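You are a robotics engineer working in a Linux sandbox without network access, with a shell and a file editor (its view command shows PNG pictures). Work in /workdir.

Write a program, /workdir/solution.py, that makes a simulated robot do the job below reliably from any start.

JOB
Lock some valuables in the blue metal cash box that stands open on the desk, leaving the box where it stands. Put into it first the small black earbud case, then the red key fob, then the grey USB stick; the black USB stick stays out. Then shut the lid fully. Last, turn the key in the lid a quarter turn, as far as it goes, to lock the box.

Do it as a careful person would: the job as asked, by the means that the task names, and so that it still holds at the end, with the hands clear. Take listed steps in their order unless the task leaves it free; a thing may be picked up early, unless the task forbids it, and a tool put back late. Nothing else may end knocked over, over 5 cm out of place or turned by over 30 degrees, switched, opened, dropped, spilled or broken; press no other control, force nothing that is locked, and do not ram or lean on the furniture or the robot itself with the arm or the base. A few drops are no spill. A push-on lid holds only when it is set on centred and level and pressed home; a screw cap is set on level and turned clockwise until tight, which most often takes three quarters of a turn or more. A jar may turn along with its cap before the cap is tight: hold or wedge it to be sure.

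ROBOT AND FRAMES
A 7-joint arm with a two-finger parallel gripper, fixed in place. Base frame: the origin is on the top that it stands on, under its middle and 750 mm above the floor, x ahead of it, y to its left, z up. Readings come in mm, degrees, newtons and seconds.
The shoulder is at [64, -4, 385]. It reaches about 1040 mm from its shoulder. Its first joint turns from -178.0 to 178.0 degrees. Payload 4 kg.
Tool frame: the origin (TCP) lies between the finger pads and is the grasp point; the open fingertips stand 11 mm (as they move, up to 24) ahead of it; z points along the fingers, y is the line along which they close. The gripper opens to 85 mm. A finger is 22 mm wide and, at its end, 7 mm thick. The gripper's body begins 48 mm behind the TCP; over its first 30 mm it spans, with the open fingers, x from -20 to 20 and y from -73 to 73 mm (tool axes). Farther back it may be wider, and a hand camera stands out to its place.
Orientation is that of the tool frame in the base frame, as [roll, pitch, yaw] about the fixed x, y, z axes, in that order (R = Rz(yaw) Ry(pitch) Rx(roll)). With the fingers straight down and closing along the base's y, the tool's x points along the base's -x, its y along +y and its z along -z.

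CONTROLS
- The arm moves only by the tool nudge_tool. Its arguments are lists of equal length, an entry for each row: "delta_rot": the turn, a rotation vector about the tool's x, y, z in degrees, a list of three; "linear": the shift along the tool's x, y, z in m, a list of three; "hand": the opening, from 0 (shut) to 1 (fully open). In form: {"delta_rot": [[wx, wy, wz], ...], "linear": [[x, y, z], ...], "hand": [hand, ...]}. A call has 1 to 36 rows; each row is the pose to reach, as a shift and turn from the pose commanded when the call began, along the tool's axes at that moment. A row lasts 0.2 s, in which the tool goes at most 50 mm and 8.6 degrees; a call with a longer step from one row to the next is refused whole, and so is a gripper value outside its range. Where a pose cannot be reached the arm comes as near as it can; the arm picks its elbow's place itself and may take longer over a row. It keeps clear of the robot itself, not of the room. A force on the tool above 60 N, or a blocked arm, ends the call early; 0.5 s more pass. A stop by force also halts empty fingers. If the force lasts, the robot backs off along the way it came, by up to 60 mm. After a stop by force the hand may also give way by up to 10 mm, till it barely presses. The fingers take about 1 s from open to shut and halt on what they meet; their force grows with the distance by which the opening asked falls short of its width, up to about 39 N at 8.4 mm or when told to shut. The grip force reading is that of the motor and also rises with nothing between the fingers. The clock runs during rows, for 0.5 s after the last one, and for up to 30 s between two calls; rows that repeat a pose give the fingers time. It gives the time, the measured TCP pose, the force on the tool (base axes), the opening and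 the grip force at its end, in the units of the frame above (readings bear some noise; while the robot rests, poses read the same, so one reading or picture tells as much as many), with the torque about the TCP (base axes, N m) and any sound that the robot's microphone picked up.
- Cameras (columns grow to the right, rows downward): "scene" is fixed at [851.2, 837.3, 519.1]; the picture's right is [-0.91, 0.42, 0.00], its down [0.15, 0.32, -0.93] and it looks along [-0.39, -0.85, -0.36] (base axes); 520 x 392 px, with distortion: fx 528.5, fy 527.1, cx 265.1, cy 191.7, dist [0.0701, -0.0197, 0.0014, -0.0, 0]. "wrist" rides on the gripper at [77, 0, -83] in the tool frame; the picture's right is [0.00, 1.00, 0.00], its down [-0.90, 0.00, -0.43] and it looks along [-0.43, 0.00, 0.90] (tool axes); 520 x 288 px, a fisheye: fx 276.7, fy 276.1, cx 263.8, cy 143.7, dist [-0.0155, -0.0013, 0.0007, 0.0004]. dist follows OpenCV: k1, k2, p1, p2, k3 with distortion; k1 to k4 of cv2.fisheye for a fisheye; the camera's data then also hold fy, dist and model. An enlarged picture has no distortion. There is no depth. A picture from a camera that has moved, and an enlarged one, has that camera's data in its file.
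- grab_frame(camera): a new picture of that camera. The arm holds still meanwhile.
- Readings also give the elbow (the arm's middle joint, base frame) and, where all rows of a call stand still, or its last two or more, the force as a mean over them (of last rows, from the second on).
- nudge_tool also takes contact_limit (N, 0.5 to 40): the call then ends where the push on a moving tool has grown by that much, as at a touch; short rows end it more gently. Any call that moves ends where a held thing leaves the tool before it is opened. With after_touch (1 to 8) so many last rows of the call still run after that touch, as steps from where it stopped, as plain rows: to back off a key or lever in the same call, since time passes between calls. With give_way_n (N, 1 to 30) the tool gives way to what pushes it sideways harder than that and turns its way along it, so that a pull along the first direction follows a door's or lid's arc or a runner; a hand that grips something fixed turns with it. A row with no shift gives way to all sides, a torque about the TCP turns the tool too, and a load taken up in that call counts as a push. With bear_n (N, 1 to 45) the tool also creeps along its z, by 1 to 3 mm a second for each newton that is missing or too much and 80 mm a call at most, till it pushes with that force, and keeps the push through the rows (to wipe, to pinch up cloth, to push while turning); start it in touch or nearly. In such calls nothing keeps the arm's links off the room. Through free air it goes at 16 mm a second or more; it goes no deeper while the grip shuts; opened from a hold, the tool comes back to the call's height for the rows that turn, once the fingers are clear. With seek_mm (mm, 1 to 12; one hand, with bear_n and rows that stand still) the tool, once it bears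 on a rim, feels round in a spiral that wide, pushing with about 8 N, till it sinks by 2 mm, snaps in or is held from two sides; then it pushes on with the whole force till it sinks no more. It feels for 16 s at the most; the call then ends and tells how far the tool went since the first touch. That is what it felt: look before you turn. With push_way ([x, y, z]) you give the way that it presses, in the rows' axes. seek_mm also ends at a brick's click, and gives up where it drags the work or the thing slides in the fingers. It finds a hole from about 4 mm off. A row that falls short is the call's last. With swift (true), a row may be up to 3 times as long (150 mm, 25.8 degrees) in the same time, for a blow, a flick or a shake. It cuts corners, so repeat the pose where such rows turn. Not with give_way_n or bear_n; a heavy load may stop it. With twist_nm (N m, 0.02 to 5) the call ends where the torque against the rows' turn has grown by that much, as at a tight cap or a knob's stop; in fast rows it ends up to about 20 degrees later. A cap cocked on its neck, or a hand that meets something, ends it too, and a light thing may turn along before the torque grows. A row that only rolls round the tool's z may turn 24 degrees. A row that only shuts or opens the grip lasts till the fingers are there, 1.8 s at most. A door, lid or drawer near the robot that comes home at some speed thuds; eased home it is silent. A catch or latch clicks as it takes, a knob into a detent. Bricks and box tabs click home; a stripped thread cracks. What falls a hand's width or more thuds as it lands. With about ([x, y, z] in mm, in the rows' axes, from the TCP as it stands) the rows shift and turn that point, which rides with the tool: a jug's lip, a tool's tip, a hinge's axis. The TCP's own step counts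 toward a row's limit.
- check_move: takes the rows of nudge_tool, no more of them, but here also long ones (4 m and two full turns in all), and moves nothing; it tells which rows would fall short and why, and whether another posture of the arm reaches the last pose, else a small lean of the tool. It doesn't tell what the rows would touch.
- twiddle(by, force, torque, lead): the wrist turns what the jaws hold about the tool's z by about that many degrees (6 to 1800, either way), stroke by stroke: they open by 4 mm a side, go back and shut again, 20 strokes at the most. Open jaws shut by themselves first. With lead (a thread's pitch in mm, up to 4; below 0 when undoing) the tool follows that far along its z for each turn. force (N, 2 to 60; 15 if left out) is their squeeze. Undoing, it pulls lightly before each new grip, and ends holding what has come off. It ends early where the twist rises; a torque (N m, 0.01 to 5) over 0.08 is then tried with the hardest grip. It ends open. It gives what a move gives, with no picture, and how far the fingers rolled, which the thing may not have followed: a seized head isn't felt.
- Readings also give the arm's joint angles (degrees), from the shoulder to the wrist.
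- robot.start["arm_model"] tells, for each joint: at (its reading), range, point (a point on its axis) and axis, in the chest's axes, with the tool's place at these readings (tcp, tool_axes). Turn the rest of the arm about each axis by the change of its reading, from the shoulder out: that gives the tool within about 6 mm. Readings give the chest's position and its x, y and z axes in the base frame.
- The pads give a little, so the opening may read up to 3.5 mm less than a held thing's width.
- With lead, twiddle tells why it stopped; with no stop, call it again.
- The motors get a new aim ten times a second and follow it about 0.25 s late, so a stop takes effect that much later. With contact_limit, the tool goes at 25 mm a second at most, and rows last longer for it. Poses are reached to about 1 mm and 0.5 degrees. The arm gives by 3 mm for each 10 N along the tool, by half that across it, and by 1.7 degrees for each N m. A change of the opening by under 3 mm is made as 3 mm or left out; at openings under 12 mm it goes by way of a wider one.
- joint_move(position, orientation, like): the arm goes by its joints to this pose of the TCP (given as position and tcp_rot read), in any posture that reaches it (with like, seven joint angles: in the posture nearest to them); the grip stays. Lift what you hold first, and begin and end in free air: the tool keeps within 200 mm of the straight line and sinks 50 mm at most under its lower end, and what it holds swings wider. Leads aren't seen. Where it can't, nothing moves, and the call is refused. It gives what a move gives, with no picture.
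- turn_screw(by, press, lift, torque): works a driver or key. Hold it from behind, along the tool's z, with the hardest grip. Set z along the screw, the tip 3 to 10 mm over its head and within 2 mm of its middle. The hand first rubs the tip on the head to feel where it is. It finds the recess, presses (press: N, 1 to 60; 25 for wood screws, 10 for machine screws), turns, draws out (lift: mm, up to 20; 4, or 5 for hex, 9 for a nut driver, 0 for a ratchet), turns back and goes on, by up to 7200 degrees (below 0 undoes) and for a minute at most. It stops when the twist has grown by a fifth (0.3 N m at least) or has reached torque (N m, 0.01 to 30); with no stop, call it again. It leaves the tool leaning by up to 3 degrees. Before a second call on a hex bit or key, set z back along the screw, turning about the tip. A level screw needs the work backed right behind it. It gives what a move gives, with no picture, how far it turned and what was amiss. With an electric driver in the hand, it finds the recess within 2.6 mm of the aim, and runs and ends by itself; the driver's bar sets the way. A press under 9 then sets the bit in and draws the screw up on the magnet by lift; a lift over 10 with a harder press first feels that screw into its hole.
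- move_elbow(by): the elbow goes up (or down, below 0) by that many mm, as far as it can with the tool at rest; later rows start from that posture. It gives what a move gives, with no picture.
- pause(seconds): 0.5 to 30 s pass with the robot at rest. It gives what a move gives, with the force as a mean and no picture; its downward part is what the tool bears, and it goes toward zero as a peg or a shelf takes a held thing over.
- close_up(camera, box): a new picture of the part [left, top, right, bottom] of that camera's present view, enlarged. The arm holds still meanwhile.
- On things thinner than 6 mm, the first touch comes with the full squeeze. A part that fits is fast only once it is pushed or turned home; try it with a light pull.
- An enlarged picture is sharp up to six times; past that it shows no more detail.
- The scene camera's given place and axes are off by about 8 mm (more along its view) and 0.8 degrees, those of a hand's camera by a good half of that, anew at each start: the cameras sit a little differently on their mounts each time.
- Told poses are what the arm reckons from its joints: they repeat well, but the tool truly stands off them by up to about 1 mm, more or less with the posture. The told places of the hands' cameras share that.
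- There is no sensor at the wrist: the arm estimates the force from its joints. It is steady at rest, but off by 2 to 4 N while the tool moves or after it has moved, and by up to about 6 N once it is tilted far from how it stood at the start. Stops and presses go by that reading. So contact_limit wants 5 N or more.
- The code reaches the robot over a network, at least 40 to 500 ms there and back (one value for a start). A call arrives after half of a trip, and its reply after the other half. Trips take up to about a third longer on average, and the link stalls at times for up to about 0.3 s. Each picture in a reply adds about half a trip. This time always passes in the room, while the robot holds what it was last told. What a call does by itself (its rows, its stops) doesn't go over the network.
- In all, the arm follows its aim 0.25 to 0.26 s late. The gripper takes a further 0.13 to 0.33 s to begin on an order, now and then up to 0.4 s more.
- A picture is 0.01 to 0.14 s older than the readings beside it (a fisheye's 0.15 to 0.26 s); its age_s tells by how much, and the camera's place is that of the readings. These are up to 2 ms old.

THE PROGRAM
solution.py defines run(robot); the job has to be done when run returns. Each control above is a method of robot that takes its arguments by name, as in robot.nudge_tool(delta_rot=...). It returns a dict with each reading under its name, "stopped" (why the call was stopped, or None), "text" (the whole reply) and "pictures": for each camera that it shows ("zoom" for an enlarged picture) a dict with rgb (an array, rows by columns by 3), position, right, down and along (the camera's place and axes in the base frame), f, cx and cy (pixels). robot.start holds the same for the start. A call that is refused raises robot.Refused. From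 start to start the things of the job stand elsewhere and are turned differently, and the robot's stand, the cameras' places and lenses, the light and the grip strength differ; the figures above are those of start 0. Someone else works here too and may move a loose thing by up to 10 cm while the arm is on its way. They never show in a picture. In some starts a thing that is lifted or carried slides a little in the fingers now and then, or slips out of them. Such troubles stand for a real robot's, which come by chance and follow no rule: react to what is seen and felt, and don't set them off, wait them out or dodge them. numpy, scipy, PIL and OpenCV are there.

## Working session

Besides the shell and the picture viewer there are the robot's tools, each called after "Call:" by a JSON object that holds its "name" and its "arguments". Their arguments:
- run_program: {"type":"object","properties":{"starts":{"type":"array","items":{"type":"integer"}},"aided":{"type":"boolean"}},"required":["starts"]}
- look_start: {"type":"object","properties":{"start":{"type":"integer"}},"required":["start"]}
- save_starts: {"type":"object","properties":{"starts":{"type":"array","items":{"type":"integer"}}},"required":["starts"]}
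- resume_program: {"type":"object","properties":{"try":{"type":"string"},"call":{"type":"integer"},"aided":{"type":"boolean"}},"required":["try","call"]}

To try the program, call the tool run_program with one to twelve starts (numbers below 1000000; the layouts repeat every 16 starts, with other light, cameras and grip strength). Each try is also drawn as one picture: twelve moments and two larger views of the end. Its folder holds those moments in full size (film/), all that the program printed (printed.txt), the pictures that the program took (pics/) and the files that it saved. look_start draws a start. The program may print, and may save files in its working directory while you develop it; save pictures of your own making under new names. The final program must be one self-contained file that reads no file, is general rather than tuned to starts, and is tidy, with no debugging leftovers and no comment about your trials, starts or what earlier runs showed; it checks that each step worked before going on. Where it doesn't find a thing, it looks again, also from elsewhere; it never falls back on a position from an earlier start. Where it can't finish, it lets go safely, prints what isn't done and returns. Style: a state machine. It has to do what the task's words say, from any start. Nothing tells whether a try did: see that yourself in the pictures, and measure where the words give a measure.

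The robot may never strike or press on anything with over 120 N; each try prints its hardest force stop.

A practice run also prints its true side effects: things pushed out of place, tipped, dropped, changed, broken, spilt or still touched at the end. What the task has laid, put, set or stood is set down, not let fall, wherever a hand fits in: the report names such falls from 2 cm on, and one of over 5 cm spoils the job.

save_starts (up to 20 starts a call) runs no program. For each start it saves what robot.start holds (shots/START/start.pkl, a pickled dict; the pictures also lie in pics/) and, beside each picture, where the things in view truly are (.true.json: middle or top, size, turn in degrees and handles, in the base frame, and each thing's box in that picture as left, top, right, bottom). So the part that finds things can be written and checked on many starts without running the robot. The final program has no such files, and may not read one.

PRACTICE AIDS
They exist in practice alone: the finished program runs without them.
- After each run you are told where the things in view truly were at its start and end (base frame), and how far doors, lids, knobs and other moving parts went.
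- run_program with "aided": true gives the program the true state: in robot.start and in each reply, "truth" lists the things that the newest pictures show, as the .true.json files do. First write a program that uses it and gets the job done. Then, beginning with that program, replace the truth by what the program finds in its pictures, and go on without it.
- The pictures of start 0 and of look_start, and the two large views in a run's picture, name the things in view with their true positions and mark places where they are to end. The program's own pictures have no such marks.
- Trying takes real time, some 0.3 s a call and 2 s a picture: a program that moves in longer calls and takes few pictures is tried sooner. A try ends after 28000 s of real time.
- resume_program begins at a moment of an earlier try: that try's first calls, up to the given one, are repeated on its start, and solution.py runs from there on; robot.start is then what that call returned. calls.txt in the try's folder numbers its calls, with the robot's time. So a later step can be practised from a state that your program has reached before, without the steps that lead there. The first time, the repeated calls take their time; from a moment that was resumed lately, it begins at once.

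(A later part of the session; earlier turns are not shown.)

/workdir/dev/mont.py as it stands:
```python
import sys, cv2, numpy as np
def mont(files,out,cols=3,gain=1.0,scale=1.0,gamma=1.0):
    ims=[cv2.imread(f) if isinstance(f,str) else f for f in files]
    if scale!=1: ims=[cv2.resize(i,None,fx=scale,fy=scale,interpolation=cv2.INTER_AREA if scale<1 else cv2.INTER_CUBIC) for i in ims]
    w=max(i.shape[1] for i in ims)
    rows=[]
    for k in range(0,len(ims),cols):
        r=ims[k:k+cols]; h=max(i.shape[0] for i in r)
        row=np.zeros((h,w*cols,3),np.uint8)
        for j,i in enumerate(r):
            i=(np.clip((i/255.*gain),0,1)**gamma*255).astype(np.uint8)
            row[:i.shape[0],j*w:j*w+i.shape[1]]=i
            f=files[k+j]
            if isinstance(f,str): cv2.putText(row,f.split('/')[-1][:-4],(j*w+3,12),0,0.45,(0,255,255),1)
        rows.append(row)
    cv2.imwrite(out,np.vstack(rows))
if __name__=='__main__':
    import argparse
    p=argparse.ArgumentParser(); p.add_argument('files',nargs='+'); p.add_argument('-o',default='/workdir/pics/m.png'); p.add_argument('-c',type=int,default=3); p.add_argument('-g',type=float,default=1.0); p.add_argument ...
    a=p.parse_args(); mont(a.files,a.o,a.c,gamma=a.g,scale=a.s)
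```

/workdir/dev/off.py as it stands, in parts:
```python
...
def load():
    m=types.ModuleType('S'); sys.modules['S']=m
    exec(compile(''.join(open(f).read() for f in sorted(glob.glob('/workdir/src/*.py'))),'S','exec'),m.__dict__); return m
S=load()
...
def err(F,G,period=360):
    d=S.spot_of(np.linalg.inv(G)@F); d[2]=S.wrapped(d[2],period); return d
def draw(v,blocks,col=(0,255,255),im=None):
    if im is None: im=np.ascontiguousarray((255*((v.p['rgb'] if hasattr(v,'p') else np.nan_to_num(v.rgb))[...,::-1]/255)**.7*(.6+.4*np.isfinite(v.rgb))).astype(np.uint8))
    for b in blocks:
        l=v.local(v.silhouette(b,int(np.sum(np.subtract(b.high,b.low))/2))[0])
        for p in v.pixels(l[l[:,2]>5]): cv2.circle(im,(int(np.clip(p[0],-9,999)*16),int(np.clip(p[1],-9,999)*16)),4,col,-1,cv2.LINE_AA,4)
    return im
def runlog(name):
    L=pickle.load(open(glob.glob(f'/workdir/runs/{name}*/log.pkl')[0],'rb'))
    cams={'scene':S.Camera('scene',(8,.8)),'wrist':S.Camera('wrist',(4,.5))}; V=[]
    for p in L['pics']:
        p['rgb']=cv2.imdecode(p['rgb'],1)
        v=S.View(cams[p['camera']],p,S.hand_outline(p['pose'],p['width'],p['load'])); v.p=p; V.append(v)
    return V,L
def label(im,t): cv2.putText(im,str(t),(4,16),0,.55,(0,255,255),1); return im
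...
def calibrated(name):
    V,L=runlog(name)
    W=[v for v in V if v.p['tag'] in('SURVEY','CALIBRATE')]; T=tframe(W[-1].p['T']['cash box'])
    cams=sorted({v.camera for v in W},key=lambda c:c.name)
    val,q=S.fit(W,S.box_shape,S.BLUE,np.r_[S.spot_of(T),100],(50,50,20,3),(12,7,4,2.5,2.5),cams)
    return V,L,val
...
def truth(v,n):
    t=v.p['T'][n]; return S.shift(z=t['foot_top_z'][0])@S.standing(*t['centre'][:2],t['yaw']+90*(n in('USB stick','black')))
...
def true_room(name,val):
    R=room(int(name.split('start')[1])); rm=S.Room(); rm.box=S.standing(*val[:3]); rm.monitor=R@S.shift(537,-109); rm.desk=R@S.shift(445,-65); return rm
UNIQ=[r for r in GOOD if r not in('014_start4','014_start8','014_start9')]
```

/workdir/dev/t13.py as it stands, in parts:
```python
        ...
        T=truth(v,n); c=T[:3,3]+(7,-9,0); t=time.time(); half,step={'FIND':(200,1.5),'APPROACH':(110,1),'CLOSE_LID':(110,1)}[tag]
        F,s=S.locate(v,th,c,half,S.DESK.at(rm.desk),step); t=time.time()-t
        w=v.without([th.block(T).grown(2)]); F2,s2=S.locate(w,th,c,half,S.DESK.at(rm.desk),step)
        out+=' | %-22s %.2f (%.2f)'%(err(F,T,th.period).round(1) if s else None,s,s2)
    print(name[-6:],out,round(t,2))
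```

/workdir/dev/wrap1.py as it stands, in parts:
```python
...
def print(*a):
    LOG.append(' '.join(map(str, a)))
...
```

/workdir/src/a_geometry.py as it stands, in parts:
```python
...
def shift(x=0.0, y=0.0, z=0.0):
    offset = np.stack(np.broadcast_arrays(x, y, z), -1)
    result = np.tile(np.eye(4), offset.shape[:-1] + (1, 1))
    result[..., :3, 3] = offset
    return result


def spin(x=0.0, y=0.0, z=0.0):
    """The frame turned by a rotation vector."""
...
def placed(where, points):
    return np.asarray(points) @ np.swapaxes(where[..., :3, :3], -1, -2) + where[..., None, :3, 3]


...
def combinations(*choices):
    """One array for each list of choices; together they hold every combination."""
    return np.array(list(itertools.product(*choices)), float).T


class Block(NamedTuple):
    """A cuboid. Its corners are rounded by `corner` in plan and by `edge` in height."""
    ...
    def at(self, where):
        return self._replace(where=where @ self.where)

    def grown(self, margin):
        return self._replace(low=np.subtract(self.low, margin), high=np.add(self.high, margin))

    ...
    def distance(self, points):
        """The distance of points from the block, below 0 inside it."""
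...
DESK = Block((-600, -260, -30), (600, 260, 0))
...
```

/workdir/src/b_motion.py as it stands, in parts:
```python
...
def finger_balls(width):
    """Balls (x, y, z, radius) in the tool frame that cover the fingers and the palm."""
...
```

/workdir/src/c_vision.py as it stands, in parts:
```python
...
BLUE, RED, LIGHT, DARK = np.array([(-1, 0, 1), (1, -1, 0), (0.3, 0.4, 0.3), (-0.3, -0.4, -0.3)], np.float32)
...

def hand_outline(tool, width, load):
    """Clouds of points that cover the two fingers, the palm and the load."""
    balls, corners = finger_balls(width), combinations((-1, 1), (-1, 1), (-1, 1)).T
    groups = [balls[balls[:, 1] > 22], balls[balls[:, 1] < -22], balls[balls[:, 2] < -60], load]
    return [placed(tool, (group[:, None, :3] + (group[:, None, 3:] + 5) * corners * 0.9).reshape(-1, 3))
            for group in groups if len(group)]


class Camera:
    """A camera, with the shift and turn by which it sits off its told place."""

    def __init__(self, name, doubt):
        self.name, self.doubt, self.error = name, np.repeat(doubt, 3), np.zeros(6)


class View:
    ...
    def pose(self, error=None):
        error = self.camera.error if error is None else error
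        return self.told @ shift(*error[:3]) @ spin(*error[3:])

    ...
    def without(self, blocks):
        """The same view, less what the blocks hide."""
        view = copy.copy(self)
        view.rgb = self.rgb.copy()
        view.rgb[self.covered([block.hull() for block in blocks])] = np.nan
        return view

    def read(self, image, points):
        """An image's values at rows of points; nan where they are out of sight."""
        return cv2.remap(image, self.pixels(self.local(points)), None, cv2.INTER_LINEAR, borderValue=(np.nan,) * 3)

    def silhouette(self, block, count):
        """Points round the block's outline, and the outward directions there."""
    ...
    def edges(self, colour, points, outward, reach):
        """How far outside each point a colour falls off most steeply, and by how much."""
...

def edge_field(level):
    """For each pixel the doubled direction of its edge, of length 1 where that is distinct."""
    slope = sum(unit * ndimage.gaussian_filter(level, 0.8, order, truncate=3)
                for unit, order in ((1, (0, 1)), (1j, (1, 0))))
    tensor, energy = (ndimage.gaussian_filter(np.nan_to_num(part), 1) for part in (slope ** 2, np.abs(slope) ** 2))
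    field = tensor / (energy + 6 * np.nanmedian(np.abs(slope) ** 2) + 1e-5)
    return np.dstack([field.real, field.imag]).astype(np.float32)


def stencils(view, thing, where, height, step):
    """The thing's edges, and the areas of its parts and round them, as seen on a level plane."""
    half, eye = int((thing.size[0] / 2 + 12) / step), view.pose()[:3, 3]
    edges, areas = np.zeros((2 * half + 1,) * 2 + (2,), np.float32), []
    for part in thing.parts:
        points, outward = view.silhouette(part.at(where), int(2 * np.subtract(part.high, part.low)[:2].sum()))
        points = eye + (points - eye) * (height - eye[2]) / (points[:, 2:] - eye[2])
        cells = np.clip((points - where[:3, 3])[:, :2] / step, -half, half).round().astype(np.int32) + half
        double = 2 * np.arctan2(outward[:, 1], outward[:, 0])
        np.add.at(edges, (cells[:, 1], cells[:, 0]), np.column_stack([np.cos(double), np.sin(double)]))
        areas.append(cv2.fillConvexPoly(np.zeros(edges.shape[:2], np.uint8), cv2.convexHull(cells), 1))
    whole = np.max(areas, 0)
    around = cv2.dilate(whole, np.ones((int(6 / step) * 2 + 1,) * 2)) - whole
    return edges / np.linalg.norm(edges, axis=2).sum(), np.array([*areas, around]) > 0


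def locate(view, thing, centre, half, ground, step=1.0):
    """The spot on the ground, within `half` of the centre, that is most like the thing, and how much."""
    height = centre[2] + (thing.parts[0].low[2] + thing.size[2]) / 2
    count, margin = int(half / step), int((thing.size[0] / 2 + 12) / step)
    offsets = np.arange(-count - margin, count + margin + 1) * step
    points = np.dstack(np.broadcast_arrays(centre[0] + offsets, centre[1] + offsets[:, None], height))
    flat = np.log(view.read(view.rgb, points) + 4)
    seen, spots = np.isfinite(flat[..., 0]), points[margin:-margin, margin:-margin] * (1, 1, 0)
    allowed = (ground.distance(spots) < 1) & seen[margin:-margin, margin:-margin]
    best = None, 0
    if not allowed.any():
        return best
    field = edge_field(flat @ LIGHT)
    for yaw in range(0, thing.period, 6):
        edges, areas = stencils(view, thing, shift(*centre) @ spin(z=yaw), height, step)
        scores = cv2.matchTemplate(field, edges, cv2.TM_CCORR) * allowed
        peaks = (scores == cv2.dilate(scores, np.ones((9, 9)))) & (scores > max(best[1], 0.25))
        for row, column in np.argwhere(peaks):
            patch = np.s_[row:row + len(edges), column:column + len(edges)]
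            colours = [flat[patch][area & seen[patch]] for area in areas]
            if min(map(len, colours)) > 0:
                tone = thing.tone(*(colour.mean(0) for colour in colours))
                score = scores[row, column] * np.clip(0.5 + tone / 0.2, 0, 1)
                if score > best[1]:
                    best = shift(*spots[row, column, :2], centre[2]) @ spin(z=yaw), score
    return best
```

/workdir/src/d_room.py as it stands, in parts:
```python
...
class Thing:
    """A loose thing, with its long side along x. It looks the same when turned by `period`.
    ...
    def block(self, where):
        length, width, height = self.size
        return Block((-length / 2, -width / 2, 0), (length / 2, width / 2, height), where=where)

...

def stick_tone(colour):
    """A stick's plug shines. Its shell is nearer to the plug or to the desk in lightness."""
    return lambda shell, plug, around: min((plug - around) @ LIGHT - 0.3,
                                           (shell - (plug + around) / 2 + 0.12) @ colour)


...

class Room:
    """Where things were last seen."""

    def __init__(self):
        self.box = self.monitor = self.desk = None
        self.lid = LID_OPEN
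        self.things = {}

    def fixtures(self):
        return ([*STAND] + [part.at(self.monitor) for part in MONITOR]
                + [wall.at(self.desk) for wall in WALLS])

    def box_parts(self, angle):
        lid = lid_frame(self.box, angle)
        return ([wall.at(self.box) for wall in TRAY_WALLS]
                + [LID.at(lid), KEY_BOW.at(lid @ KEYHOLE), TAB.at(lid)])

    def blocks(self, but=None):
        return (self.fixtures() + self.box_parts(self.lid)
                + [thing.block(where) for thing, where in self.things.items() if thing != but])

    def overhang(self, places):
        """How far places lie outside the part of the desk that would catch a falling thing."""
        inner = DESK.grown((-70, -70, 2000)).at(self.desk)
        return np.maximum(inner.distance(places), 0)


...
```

View /workdir/pics/m.png

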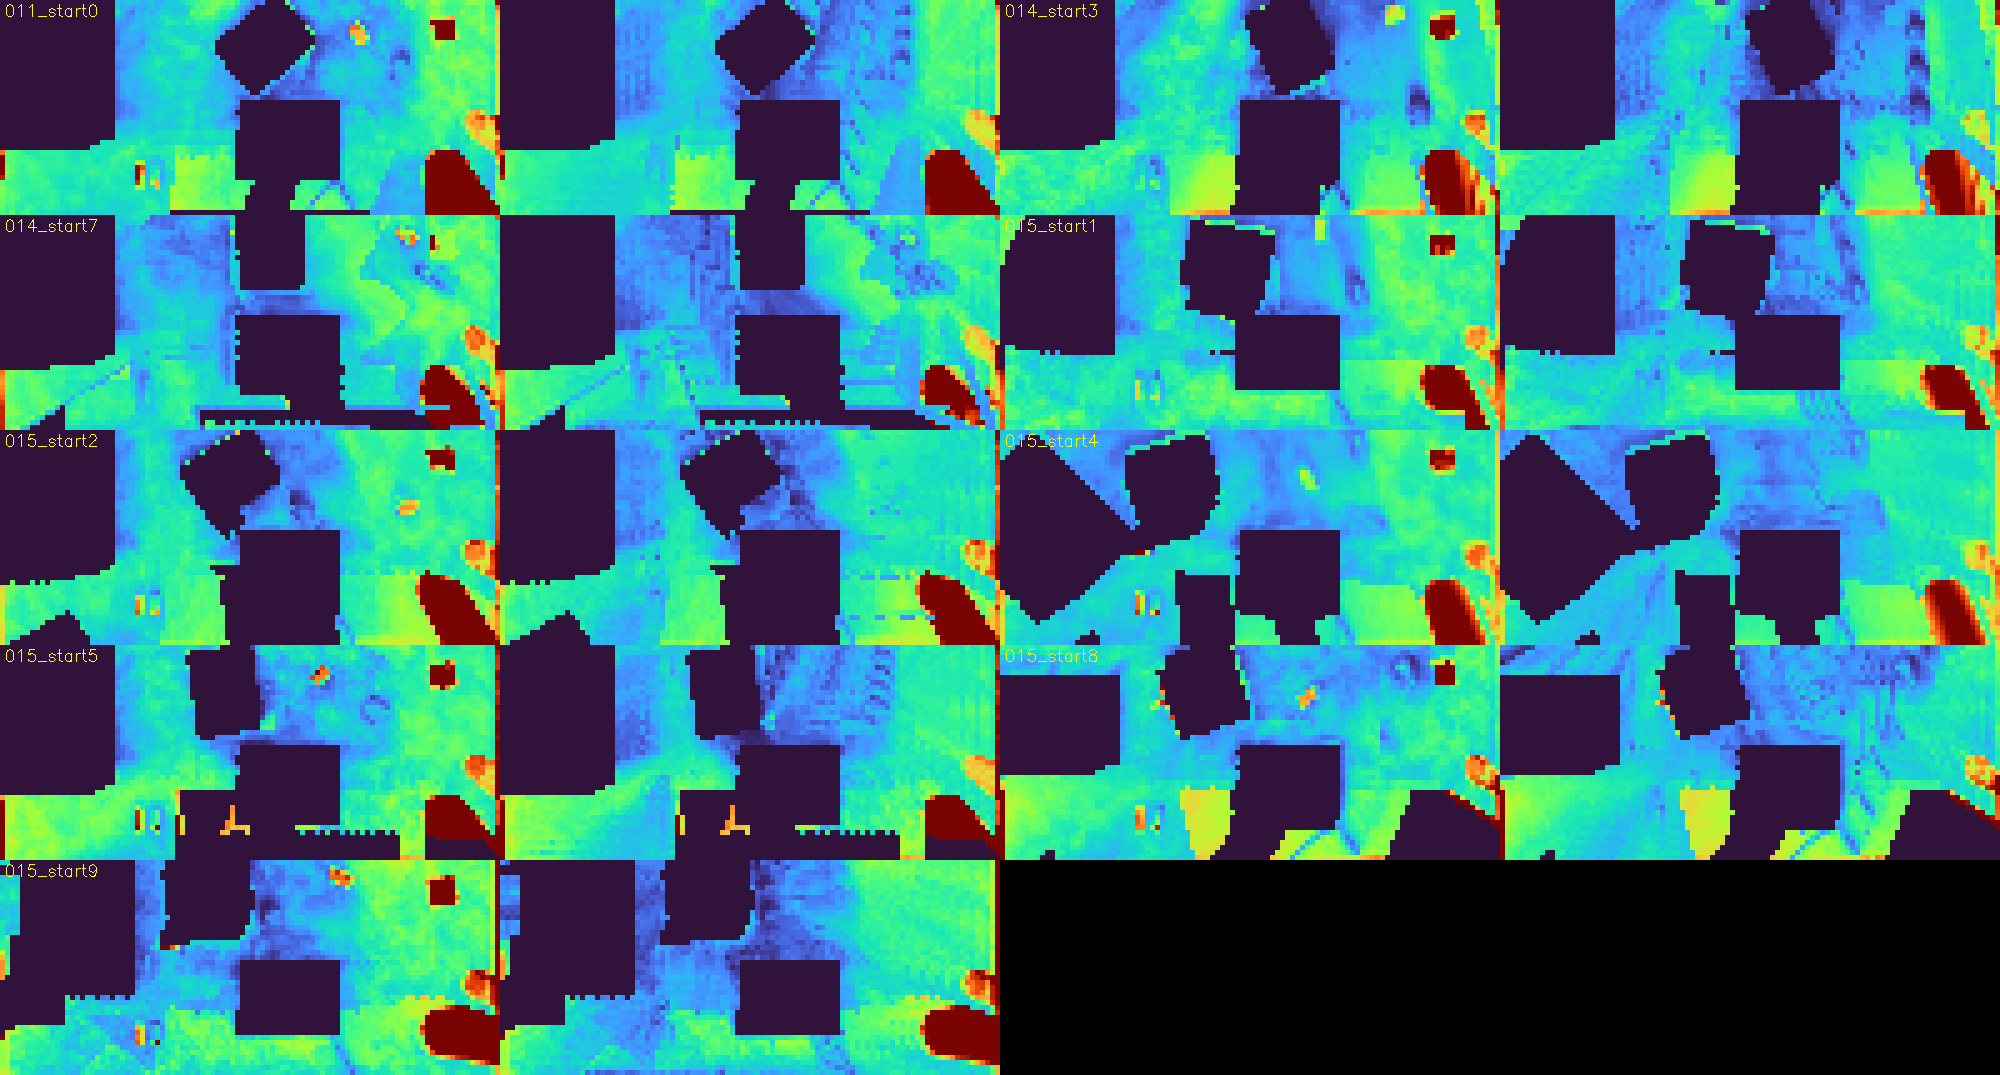

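View /workdir/pics/m2.png

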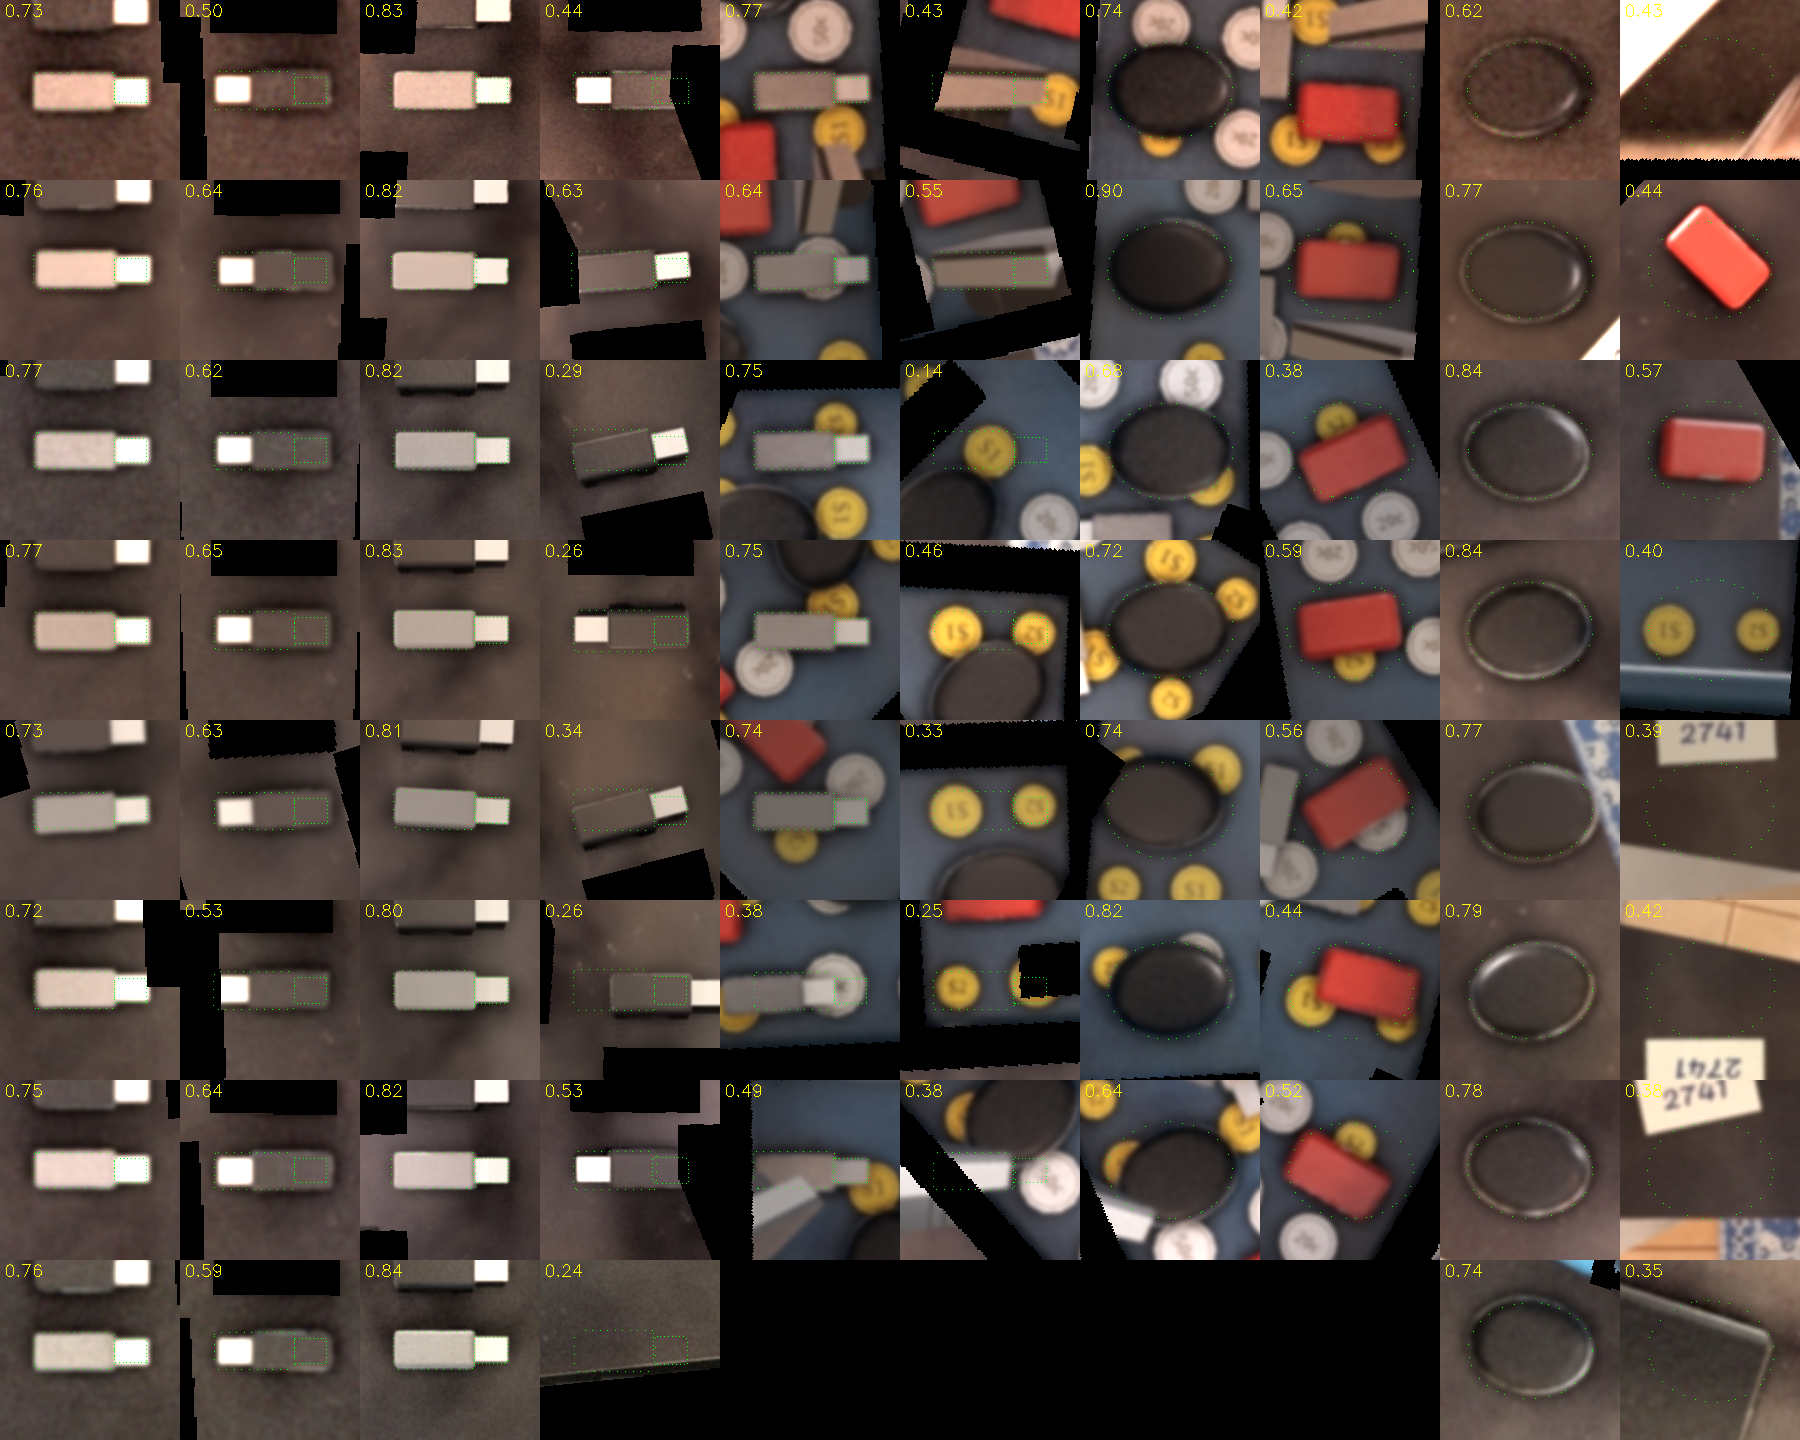

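```bash
cd /workdir; python3 - <<'E'
s=open('src/c_vision.py').read()
a=s.index('def hand_outline'); b=s.index('class Camera')
s=s[:a]+'''def hand_outline(tool, width, load):
    """Clouds of points that cover the hand and its load."""
    balls, corners = finger_balls(width), combinations((-1, 1), (-1, 1), (-1, 1)).T
    finger = balls[:-3].reshape(2, 2, 5, 4).swapaxes(0, 1)
    groups = [*finger[:, :, :3], *finger[:, :, 2:], balls[balls[:, 2] < -60], load]
    return [placed(tool, (group[..., None, :3] + (0.8 * group[..., None, 3:] + 4) * corners).reshape(-1, 3))
            for group in groups if len(group)]


'''+s[b:]
s=s.replace("field = tensor / (energy + 6 * np.nanmedian(np.abs(slope) ** 2) + 1e-5)","field = tensor / (ndimage.maximum_filter(energy, 5) + 4 * np.nanmedian(np.abs(slope) ** 2) + 1e-5)")
s=s.replace("tone = thing.tone(*(colour.mean(0) for colour in colours))","tone = thing.tone(*(np.median(colour, 0) for colour in colours))")
s=s.replace("best = shift(*spots[row, column, :2], centre[2]) @ spin(z=yaw), score","best = shift(*spots[row, column, :2], centre[2]) @ spin(z=yaw), score\n                    locate.dbg = np.array([(np.median(c, 0) - np.median(colours[-1], 0)) @ k for c in colours[:-1] for k in (LIGHT, RED)])")
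open('src/c_vision.py','w').write(s)
s=open('src/d_room.py').read()
a=s.index('def stick_tone'); b=s.index('class Room')
s=s[:a]+'''def case_tone(shell, around):
    return min((shell - around) @ DARK + 0.3, 0.2 - (shell - around) @ RED)


def fob_tone(shell, around):
    return (shell - around) @ RED - 0.25


def grey_tone(shell, plug, around):
    """The plug shines, and the shell is nearer to it in lightness than to the ground."""
    return min((plug - around) @ LIGHT - 0.4, (plug - shell) @ LIGHT + 0.05, (shell - (plug + around) / 2) @ LIGHT + 0.12)


def black_tone(shell, plug, around):
    return min((plug - around) @ LIGHT - 0.4, (shell - (plug + around) / 2) @ DARK - 0.12)


STICK = (Block((-28, -9, 0), (12, 9, 8), 1.5, 1.5), Block((12, -6, 2), (28, 6, 6)))
OVAL = Block((-24, -24, 0), (24, 24, 25), 24, 10, np.diag([62 / 48, 1, 1, 1]))
CASE = Thing('the earbud case', (62, 48, 25), [OVAL], case_tone, oval=True)
FOB = Thing('the key fob', (50, 28, 12), [Block((-25, -14, 0), (25, 14, 12), 4, 4)], fob_tone)
GREY_STICK = Thing('the grey USB stick', (56, 18, 8), STICK, grey_tone, 360)
BLACK_STICK = Thing('the black USB stick', (56, 18, 8), STICK, black_tone, 360)


'''+s[b:]
open('src/d_room.py','w').write(s)
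s=open('dev/t13.py').read()
s=s.replace("t=time.time()-t","t=time.time()-t; d=S.locate.dbg").replace("out+=' | %-22s %.2f (%.2f)'%(err(F,T,th.period).round(1) if s else None,s,s2)","out+=' | %-20s %.2f (%.2f) %-12s'%(err(F,T,th.period).round(1) if s else None,s,s2,d[::2] if len(d)>2 else d)")
open('dev/t13.py','w').write(s)
E
cd dev; OMP_NUM_THREADS=1 python3 t13.py
cat > t16.py <<'E'
from off import *
ims=[]
for name in ('015_start1','015_start4'):
    V,L=runlog(name)
    for tag,todo in (('APPROACH',3),('CARRY',3),('APPROACH',1),('CLOSE_LID',0),('CHECK_KEY',0)):
        v=[v for v in V if v.p['tag']==tag and v.p['todo']==todo][0]; ims.append(label(draw(v,[]),tag+' %.0f'%v.p['width']))
mont(ims,'/workdir/pics/m.png',5,scale=.75)
E
python3 t16.py
```

```text
== earbud case
start0  | [ -1.7   0.5 -11. ]  0.49 (0.37) [ 0.01 -0.05] | [-0.9 -0.3 -5. ]     0.55 (0.00) [ 0.03 -0.08] | [ -0.5 -25.   40. ]  0.28 (0.28) [ 0.15 -0.05] 0.25
start3  | [  3.9  -2.4 -15. ]  0.52 (0.32) [-0.12 -0.01] | [ 1.1 -0.8  3. ]     0.63 (0.00) [-0.28 -0.02] | [ 0.9 -0.5  0. ]     0.42 (0.19) [-0.43  0.15] 0.25
start7  | [2.7 2.2 9. ]        0.57 (0.33) [-0.11 -0.04] | [ 1.4 -0.1 -3. ]     0.56 (0.00) [-0.08 -0.03] | [0. 0. 4.]           0.49 (0.00) [-0.61  0.16] 0.24
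start1  | [1.5 0.5 0. ]        0.61 (0.33) [ 0.01 -0.02] | [ 1.  0. -6.]        0.61 (0.00) [-0.05 -0.09] | [ 0.8  1.2 -2. ]     0.48 (0.00) [-0.23  0.11] 0.23
start2  | [ 0.9 -2.9  1. ]     0.63 (0.29) [-0.03 -0.03] | [ 1.2 -1.9 -5. ]     0.53 (0.26) [-0.07 -0.06] | [1.  0.3 6. ]        0.41 (0.27) [-0.14  0.13] 0.25
start4  | [  3.   -1.9 -14. ]  0.57 (0.30) [-0.08 -0.02] | [ 0.8 -0.5  4. ]     0.59 (0.00) [-0.15 -0.03] | [-3.2  3.9  4. ]     0.57 (0.31) [-0.19  0.11] 0.24
start5  | [-0.9  0.3 -7. ]     0.60 (0.33) [ 0.02 -0.04] | [  1.6   1.6 -19. ]  0.52 (0.27) [ 0.01 -0.09] | [  1.8  -1.3 -27. ]  0.39 (0.29) [-0.47  0.14] 0.25
start8  | [ 2.2 -1.2  1. ]     0.61 (0.30) [ 0.01 -0.05] | [-0. -0.  1.]        0.56 (0.26) [-0.15 -0.04] | [  6.3  -3.1 -24. ]  0.29 (0.27) [-0.26  0.15] 0.25
start9  | [0.1 1.  4. ]        0.60 (0.00) [ 0.01 -0.03] | [0.1 1.  4. ]        0.48 (0.00) [ 0.04 -0.01] 0.25
== key fob
start0  | [-0.7  1.7  1. ]     0.73 (0.06) [0.7  0.49]  | [1.4 0.2 1. ]        0.76 (0.00) [0.73 0.65]  | [-1.4 -0.1  2. ]     0.56 (0.16) [0.61 0.72]  0.21
start3  | [ 1.9 -0.7 -2. ]     0.73 (0.00) [0.87 0.83]  | [ 0.9 -0.3 -2. ]     0.75 (0.00) [0.78 0.95]  | [-1.3 -0.5  4. ]     0.54 (0.02) [0.42 0.83]  0.22
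start7  | [ 1.2 -1.   2. ]     0.74 (0.00) [0.83 0.77]  | [-0.  0.  2.]        0.76 (0.00) [0.82 0.87]  | [-0.9  1.1  3. ]     0.59 (0.05) [0.5  0.66]  0.21
start1  | [-1.4 -1.1 -2. ]     0.76 (0.00) [0.78 0.75]  | [ 0. -0. -2.]        0.77 (0.00) [0.66 0.66]  | [ 1.   0.2 -1. ]     0.57 (0.01) [0.44 0.76]  0.21
start2  | [ 0.2 -1.6  0. ]     0.79 (0.00) [0.7  0.77]  | [ 0.8 -1.2  0. ]     0.79 (0.00) [0.56 0.7 ]  | [-0.3  1.4 -3. ]     0.55 (0.07) [0.33 0.94]  0.21
start4  | [-0.1  0.5 -1. ]     0.80 (0.00) [0.58 0.51]  | [ 0.2 -1.  -1. ]     0.63 (0.00) [0.35 0.42]  | [ 0. -0. -2.]        0.53 (0.00) [0.41 0.65]  0.22
start5  | [ 0.4 -0.3  0. ]     0.77 (0.00) [0.77 0.59]  | [0. 0. 0.]           0.75 (0.00) [0.68 0.68]  | [-4.1 -0.4 -3. ]     0.44 (0.06) [0.39 0.88]  0.17
start8  | [-0.6 -0.8 -2. ]     0.80 (0.00) [0.71 0.71]  | [-1.2 -1.6 -2. ]     0.56 (0.00) [0.51 0.63]  | [-1.6  1.6  0. ]     0.47 (0.00) [0.59 0.68]  0.17
start9  | [ 0.9  0.4 -2. ]     0.76 (0.00) [0.77 0.8 ]  | [-0.9 -0.4 -2. ]     0.75 (0.00) [0.67 0.7 ]  0.17
== USB stick
start3  | [0. 1. 0.]           0.64 (0.07) [1.19 1.66]  | [0. 0. 0.]           0.68 (0.32) [1.11 1.39]  | [ 0.9 -0.4  4. ]     0.42 (0.00) [0.82 1.1 ]  0.37
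start7  | [ 0.  -0.5  0. ]     0.65 (0.25) [1.21 1.57]  | [0. 0. 0.]           0.73 (0.43) [1.1  1.33]  | [ 1.  -0.1 -3. ]     0.50 (0.00) [0.78 1.01]  0.37
start1  | [-1.5 -2.   0. ]     0.69 (0.31) [1.14 1.53]  | [0. 0. 0.]           0.68 (0.21) [1.03 1.29]  | [-0.8 -1.2 -2. ]     0.59 (0.00) [0.69 1.1 ]  0.32
start2  | [ 0.  -0.5  0. ]     0.68 (0.20) [1.09 1.51]  | [-1.  0.  0.]        0.69 (0.10) [1.05 1.3 ]  | [-1.  -0.2 -0. ]     0.57 (0.26) [0.7  1.01]  0.32
start4  | [ 0.4 -0.4 -3. ]     0.60 (0.29) [0.96 1.24]  | [ 0.7 -0.7  3. ]     0.61 (0.00) [0.83 1.13]  | [-1.   0.3 -0. ]     0.55 (0.00) [0.57 0.85]  0.36
start5  | [-1.5  1.   0. ]     0.61 (0.19) [1.24 1.67]  | [0. 0. 0.]           0.70 (0.17) [1.08 1.35]  | [-1.   0.2 -3. ]     0.50 (0.00) [0.49 0.98]  0.31
start8  | [-1.  0.  0.]        0.62 (0.30) [1.21 1.56]  | [0. 0. 0.]           0.72 (0.28) [1.13 1.38]  | [96.7 -7.9 -1. ]     0.07 (0.07) [0.36 0.35]  0.31
start9  | [0. 1. 0.]           0.64 (0.22) [1.19 1.56]  | [0. 0. 0.]           0.73 (0.11) [1.27 1.55]  0.31
== black
start3  | [0. 1. 0.]           0.63 (0.00) [0.38 1.65]  | [0. 1. 0.]           0.48 (0.00) [0.6  1.63]  0.31
start7  | [ 0.  -0.5  0. ]     0.59 (0.00) [0.5  1.65]  | [1. 0. 0.]           0.43 (0.25) [0.58 1.47]  0.31
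start1  | [ 0. -2.  0.]        0.63 (0.00) [0.48 1.68]  | [0. 0. 0.]           0.62 (0.00) [0.24 1.29]  0.34
start2  | [-1.5 -0.5  0. ]     0.66 (0.00) [0.39 1.61]  | [-1.  1.  0.]        0.63 (0.26) [0.22 1.25]  0.42
start4  | [ 0.4 -0.4  3. ]     0.56 (0.00) [0.41 1.35]  | [ 0.7  0.7 -3. ]     0.53 (0.00) [0.24 1.12]  0.4
start5  | [-1.5  1.   0. ]     0.62 (0.00) [0.48 1.73]  | [0. 1. 0.]           0.63 (0.00) [0.2  1.21]  0.36
start8  | [-1.  0.  0.]        0.66 (0.00) [0.54 1.74]  | [-1.  0.  0.]        0.55 (0.00) [0.48 1.59]  0.37
start9  | [ 0.  -0.5  0. ]     0.54 (0.00) [0.48 1.64]  | [0. 1. 0.]           0.63 (0.00) [0.23 1.36]  0.36
```

View /workdir/pics/m.png

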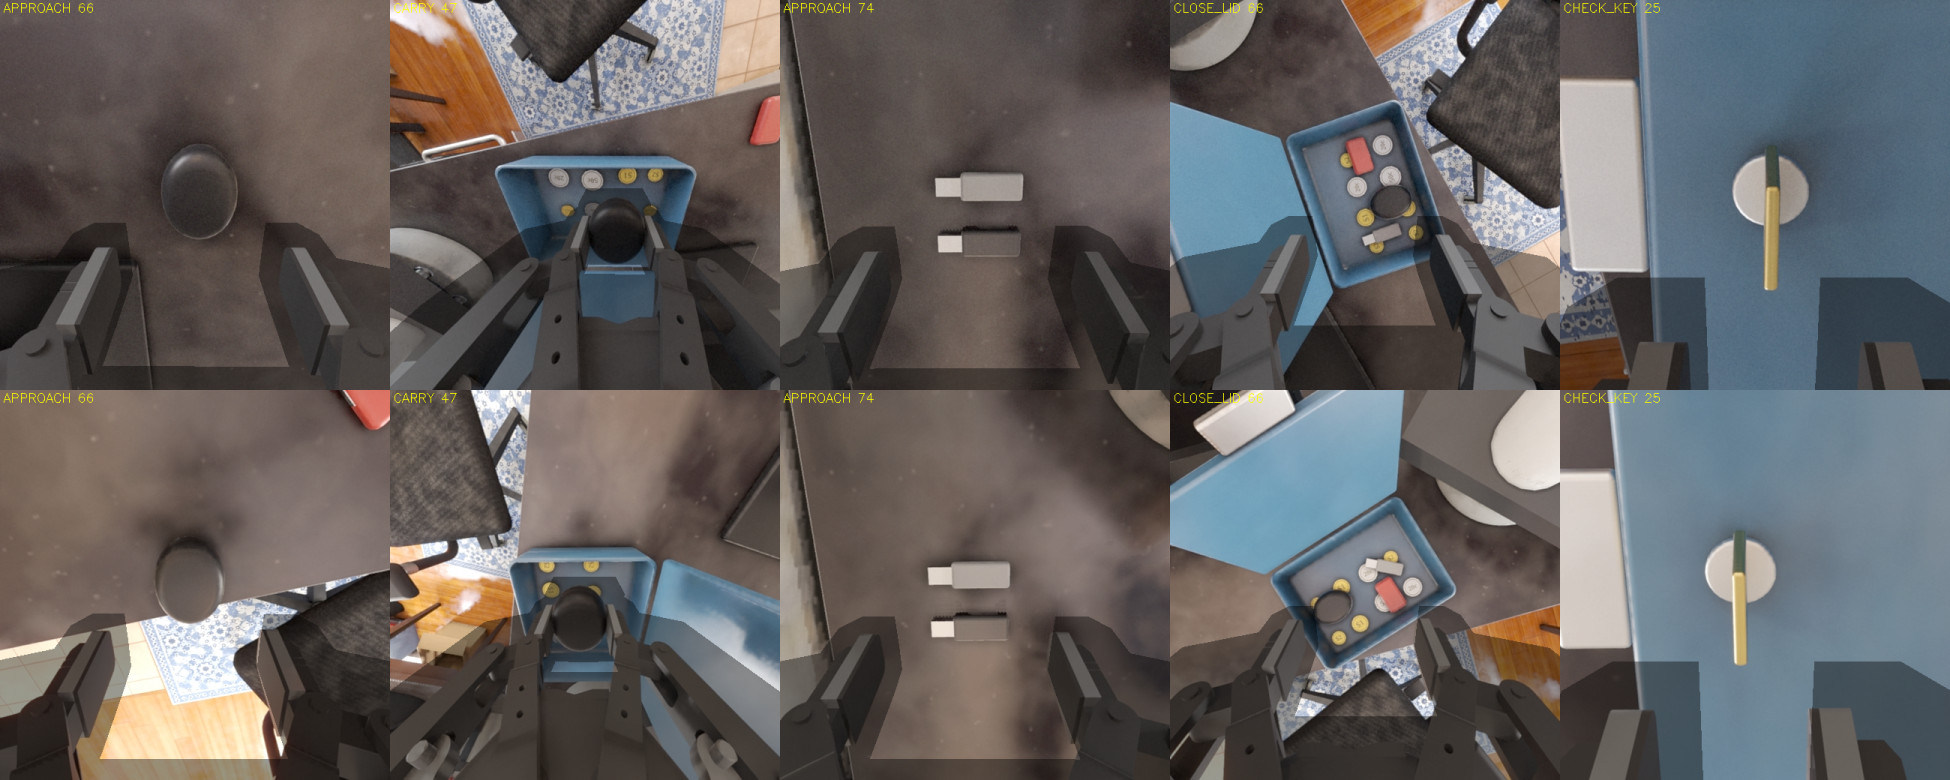

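```bash
cd /workdir; python3 - <<'E'
s=open('src/c_vision.py').read()
a=s.index('def edge_field')
s=s[:a]+'''def edge_field(level):
    """For each pixel the doubled direction of its edge, of length 1 where that is distinct."""
    slope = sum(unit * ndimage.gaussian_filter(level, 0.8, order, truncate=3)
                for unit, order in ((1, (0, 1)), (1j, (1, 0))))
    tensor, energy = (ndimage.gaussian_filter(np.nan_to_num(part), 1) for part in (slope ** 2, np.abs(slope) ** 2))
    field = tensor / (ndimage.maximum_filter(energy, PAR['max']) + PAR['noise'] * np.nanmedian(np.abs(slope) ** 2) + 1e-5)
    return np.dstack([field.real, field.imag]).astype(np.float32)
PAR = dict(max=3, noise=4, power=0.5)


class Stencil:
    """A thing as a view shows it on a level plane: its edges, its parts and the ground round it."""

    def __init__(self, view, thing, where, height, step):
        self.thing, half, eye = thing, int((thing.size[0] / 2 + 12) / step), view.pose()[:3, 3]
        self.edges, areas = np.zeros((2 * half + 1,) * 2 + (2,), np.float32), []
        for part in thing.parts:
            points, outward = view.silhouette(part.at(where), int(2 * np.subtract(part.high, part.low)[:2].sum()))
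            points = eye + (points - eye) * (height - eye[2]) / (points[:, 2:] - eye[2])
            cells = np.clip((points - where[:3, 3])[:, :2] / step, -half, half).round().astype(np.int32) + half
            double = 2 * np.arctan2(outward[:, 1], outward[:, 0])
            self.edges[cells[:, 1], cells[:, 0]] = np.column_stack([np.cos(double), np.sin(double)])
            areas.append(cv2.fillConvexPoly(np.zeros(self.edges.shape[:2], np.uint8), cv2.convexHull(cells), 1))
        whole = np.max(areas, 0)
        self.areas = np.array([*areas, cv2.dilate(whole, np.ones((int(6 / step) * 2 + 1,) * 2)) - whole]) > 0
        self.outline = np.nonzero(self.edges.any(2))
        self.order = np.argsort(np.arctan2(*np.subtract(self.outline, half)))

    def likeness(self, colours, field):
        """From 0 to 1: high where the colours are right and every side of the outline shows."""
        seen = np.isfinite(colours[..., 0])
        if min(seen[area].mean() for area in self.areas) < 0.5:
            return 0
        tone = self.thing.tone(*(np.median(colours[area & seen], 0) for area in self.areas))
        support = (field * self.edges).sum(2)[self.outline]
        clear = ndimage.minimum_filter(seen, 5)[self.outline]
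        sides = np.array([support[side][clear[side]].mean() if clear[side].any() else 0.15 for side in np.array_split(self.order, 12)])
        self.dbg = np.array([(np.median(colours[a & seen], 0) - np.median(colours[self.areas[-1] & seen], 0)) @ k for a in self.areas[:-1] for k in (LIGHT, RED)])
        return np.mean(np.maximum(sides, 0) ** PAR['power']) ** (1 / PAR['power']) * np.clip(0.5 + tone / 0.2, 0, 1)


def locate(view, thing, centre, half, ground, step=1.0):
    """The spot on the ground, within `half` of the centre, that is most like the thing, and how much."""
    height = centre[2] + thing.size[2] / 2
    count, margin = int(half / step), int((thing.size[0] / 2 + 12) / step)
    offsets = np.arange(-count - margin, count + margin + 1) * step
    points = np.dstack(np.broadcast_arrays(centre[0] + offsets, centre[1] + offsets[:, None], height))
    flat = np.log(view.read(view.rgb, points) + 4)
    spots = points[margin:-margin, margin:-margin] * (1, 1, 0)
    allowed = (ground.distance(spots) < 1) & np.isfinite(flat[margin:-margin, margin:-margin, 0])
    best = None, 0
    if not allowed.any():
        return best
    field = edge_field(flat @ LIGHT)
    for yaw in range(0, thing.period, 6):
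        stencil = Stencil(view, thing, shift(*centre) @ spin(z=yaw), height, step)
        scores = cv2.matchTemplate(field, stencil.edges, cv2.TM_CCORR) * allowed / len(stencil.order)
        peaks = (scores == cv2.dilate(scores, np.ones((9, 9)))) & (scores > max(0.75 * best[1], 0.22))
        for row, column in np.argwhere(peaks):
            patch = np.s_[row:row + 2 * margin + 1, column:column + 2 * margin + 1]
            likeness = stencil.likeness(flat[patch], field[patch])
            if likeness > best[1]:
                best = shift(*spots[row, column, :2], centre[2]) @ spin(z=yaw), likeness
                locate.dbg = stencil.dbg
    return best


'''
open('src/c_vision.py','w').write(s)
s=open('src/d_room.py').read()
a=s.index('def case_tone'); b=s.index('STICK = (')
s=s[:a]+'''def case_tone(shell, around):
    return min((shell - around) @ DARK + 0.25, 0.33 - (shell - around) @ RED)


def fob_tone(shell, around):
    return (shell - around) @ RED - 0.27


def grey_tone(shell, plug, around):
    """The shell is lighter than the ground, and only a little darker than the plug."""
    return min((shell - around) @ LIGHT - 0.25, 0.3 - abs((plug - shell) @ LIGHT - 0.36))


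def black_tone(shell, plug, around):
    return min((plug - around) @ LIGHT - 0.4, (plug - shell) @ LIGHT - 0.7)


'''+s[b:]
open('src/d_room.py','w').write(s)
E
cat > dev/t17.py <<'E'
from off import *
import time,itertools
np.set_printoptions(precision=2)
C={n:calibrated(n) for n in UNIQ}
def cases(n,todo):
    for name in UNIQ:
        if name=='011_start0' and todo==1: continue
        V,L,val=C[name]; rm=true_room(name,val)
        for tag in('FIND','APPROACH','CLOSE_LID'):
            W=[v for v in V if v.p['tag']==tag and (v.p['todo']==todo or tag=='CLOSE_LID')]
            if W and n in W[0].p['T'] and not (n=='black' and tag=='CLOSE_LID'):
                yield tag,W[0].without([b for b in rm.blocks() if b.high[2]>15 or b.low[2]>1]),truth(W[0],n),rm
def test(n,todo,th,K):
    R={}
    for tag,v,T,rm in K:
        half,step={'FIND':(200,1.5),'APPROACH':(110,1),'CLOSE_LID':(110,1)}[tag]; c=T[:3,3]+(7,-9,0)
        F,s=S.locate(v,th,c,half,S.DESK.at(rm.desk),step); s2=S.locate(v.without([th.block(T).grown(2)]),th,c,half,S.DESK.at(rm.desk),step)[1]
        e=err(F,T,th.period) if s else np.full(3,99.); R.setdefault(tag,[]).append((s,s2,np.hypot(*e[:2]),abs(e[2])))
    return ' | '.join('min %.2f med %.2f false %.2f err %.1f/%.1f %2.0f/%2.0f'%(r[:,0].min(),np.median(r[:,0]),r[:,1].max(),np.median(r[:,2]),r[:,2].max(),np.median(r[:,3]),r[:,3].max()) for r in map(np.array,R.values()))
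if __name__=='__main__':
    K=list(cases('earbud case',3))
    for mx,noise,a,b,e in [(1,4,31,24,10),(3,4,31,24,10),(5,4,31,24,10),(3,10,31,24,10),(3,2,31,24,10),(3,4,30,23,10),(3,4,29.5,22.5,10),(3,4,32,25,10),(3,4,30.5,23.5,12),(3,4,30,23,7)]:
        S.PAR.update(max=mx,noise=noise); S.CASE.parts=[S.Block((-b,-b,0),(b,b,25),b,e,np.diag([a/b,1,1,1]))]
        print(mx,noise,a,b,e,test('earbud case',3,S.CASE,K))
E
cd dev; OMP_NUM_THREADS=1 python3 t17.py
```

```text
1 4 31 24 10 min 0.64 med 0.79 false 0.46 err 3.0/6.0  4/71 | min 0.70 med 0.81 false 0.37 err 1.4/4.1  3/16 | min 0.45 med 0.74 false 0.45 err 2.1/95.0  2/80
3 4 31 24 10 min 0.48 med 0.65 false 0.28 err 3.0/7.1  4/53 | min 0.53 med 0.61 false 0.29 err 1.0/2.8  5/13 | min 0.34 med 0.57 false 0.34 err 2.0/97.8  4/74
5 4 31 24 10 min 0.42 med 0.59 false 0.26 err 3.0/4.6  4/43 | min 0.48 med 0.55 false 0.27 err 1.0/2.8  5/13 | min 0.29 med 0.51 false 0.30 err 2.0/98.6  5/80
3 10 31 24 10 min 0.42 med 0.60 false 0.27 err 2.5/4.6  4/43 | min 0.48 med 0.59 false 0.16 err 1.0/2.8  4/13 | min 0.32 med 0.54 false 0.32 err 2.0/97.8  4/74
3 2 31 24 10 min 0.50 med 0.66 false 0.30 err 3.0/8.1  4/53 | min 0.55 med 0.62 false 0.32 err 1.0/2.8  5/13 | min 0.35 med 0.59 false 0.35 err 2.0/97.8  4/74
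3 4 30 23 10 min 0.48 med 0.64 false 0.39 err 2.0/4.6  4/31 | min 0.47 med 0.65 false 0.27 err 1.0/5.0  3/18 | min 0.37 med 0.64 false 0.37 err 1.0/97.2  2/80
3 4 29.5 22.5 10 min 0.46 med 0.64 false 0.39 err 2.0/6.3  4/19 | min 0.43 med 0.64 false 0.28 err 3.0/4.2  7/28 | min 0.37 med 0.62 false 0.37 err 1.4/95.9  4/74
3 4 32 25 10 min 0.49 med 0.63 false 0.29 err 2.5/4.6 12/17 | min 0.52 med 0.58 false 0.30 err 2.2/4.0  8/22 | min 0.32 med 0.50 false 0.32 err 3.3/83.2 16/76
3 4 30.5 23.5 12 min 0.48 med 0.64 false 0.39 err 2.0/4.6  2/31 | min 0.42 med 0.66 false 0.29 err 3.2/5.0  4/22 | min 0.36 med 0.64 false 0.36 err 1.0/97.2  2/74
3 4 30 23 7 min 0.48 med 0.63 false 0.41 err 2.5/4.6  2/25 | min 0.58 med 0.64 false 0.29 err 1.0/2.0  5/16 | min 0.36 med 0.64 false 0.36 err 1.0/97.8  2/80
```

```bash
cd /workdir/dev; cat > t18.py <<'E'
from t17 import *
for n,todo,th in (('key fob',2,S.FOB),('USB stick',1,S.GREY_STICK),('black',1,S.BLACK_STICK)):
    print(n,test(n,todo,th,list(cases(n,todo))))
ims=[]
for name in UNIQ:
    V,L,val=C[name]; W=[v for v in V if v.p['tag']=='CLOSE_LID']
    if W: ims.append(label(draw(W[0].without([b for b in true_room(name,val).blocks() if b.high[2]>15 or b.low[2]>1]),[]),name))
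mont(ims,'/workdir/pics/m.png',4,scale=.9)
E
OMP_NUM_THREADS=1 python3 t18.py
```

```text
key fob min 0.76 med 0.78 false 0.06 err 1.6/2.0  2/ 2 | min 0.58 med 0.79 false 0.12 err 1.0/1.4  2/ 2 | min 0.47 med 0.57 false 0.13 err 1.4/4.1  2/ 4
USB stick min 0.66 med 0.72 false 0.16 err 1.0/2.0  0/ 3 | min 0.63 med 0.75 false 0.23 err 0.0/1.0  0/ 3 | min 0.04 med 0.53 false 0.30 err 1.0/57.6  3/161
black min 0.60 med 0.68 false 0.02 err 0.8/2.0  0/ 3 | min 0.55 med 0.66 false 0.32 err 1.0/1.4  0/ 3
```

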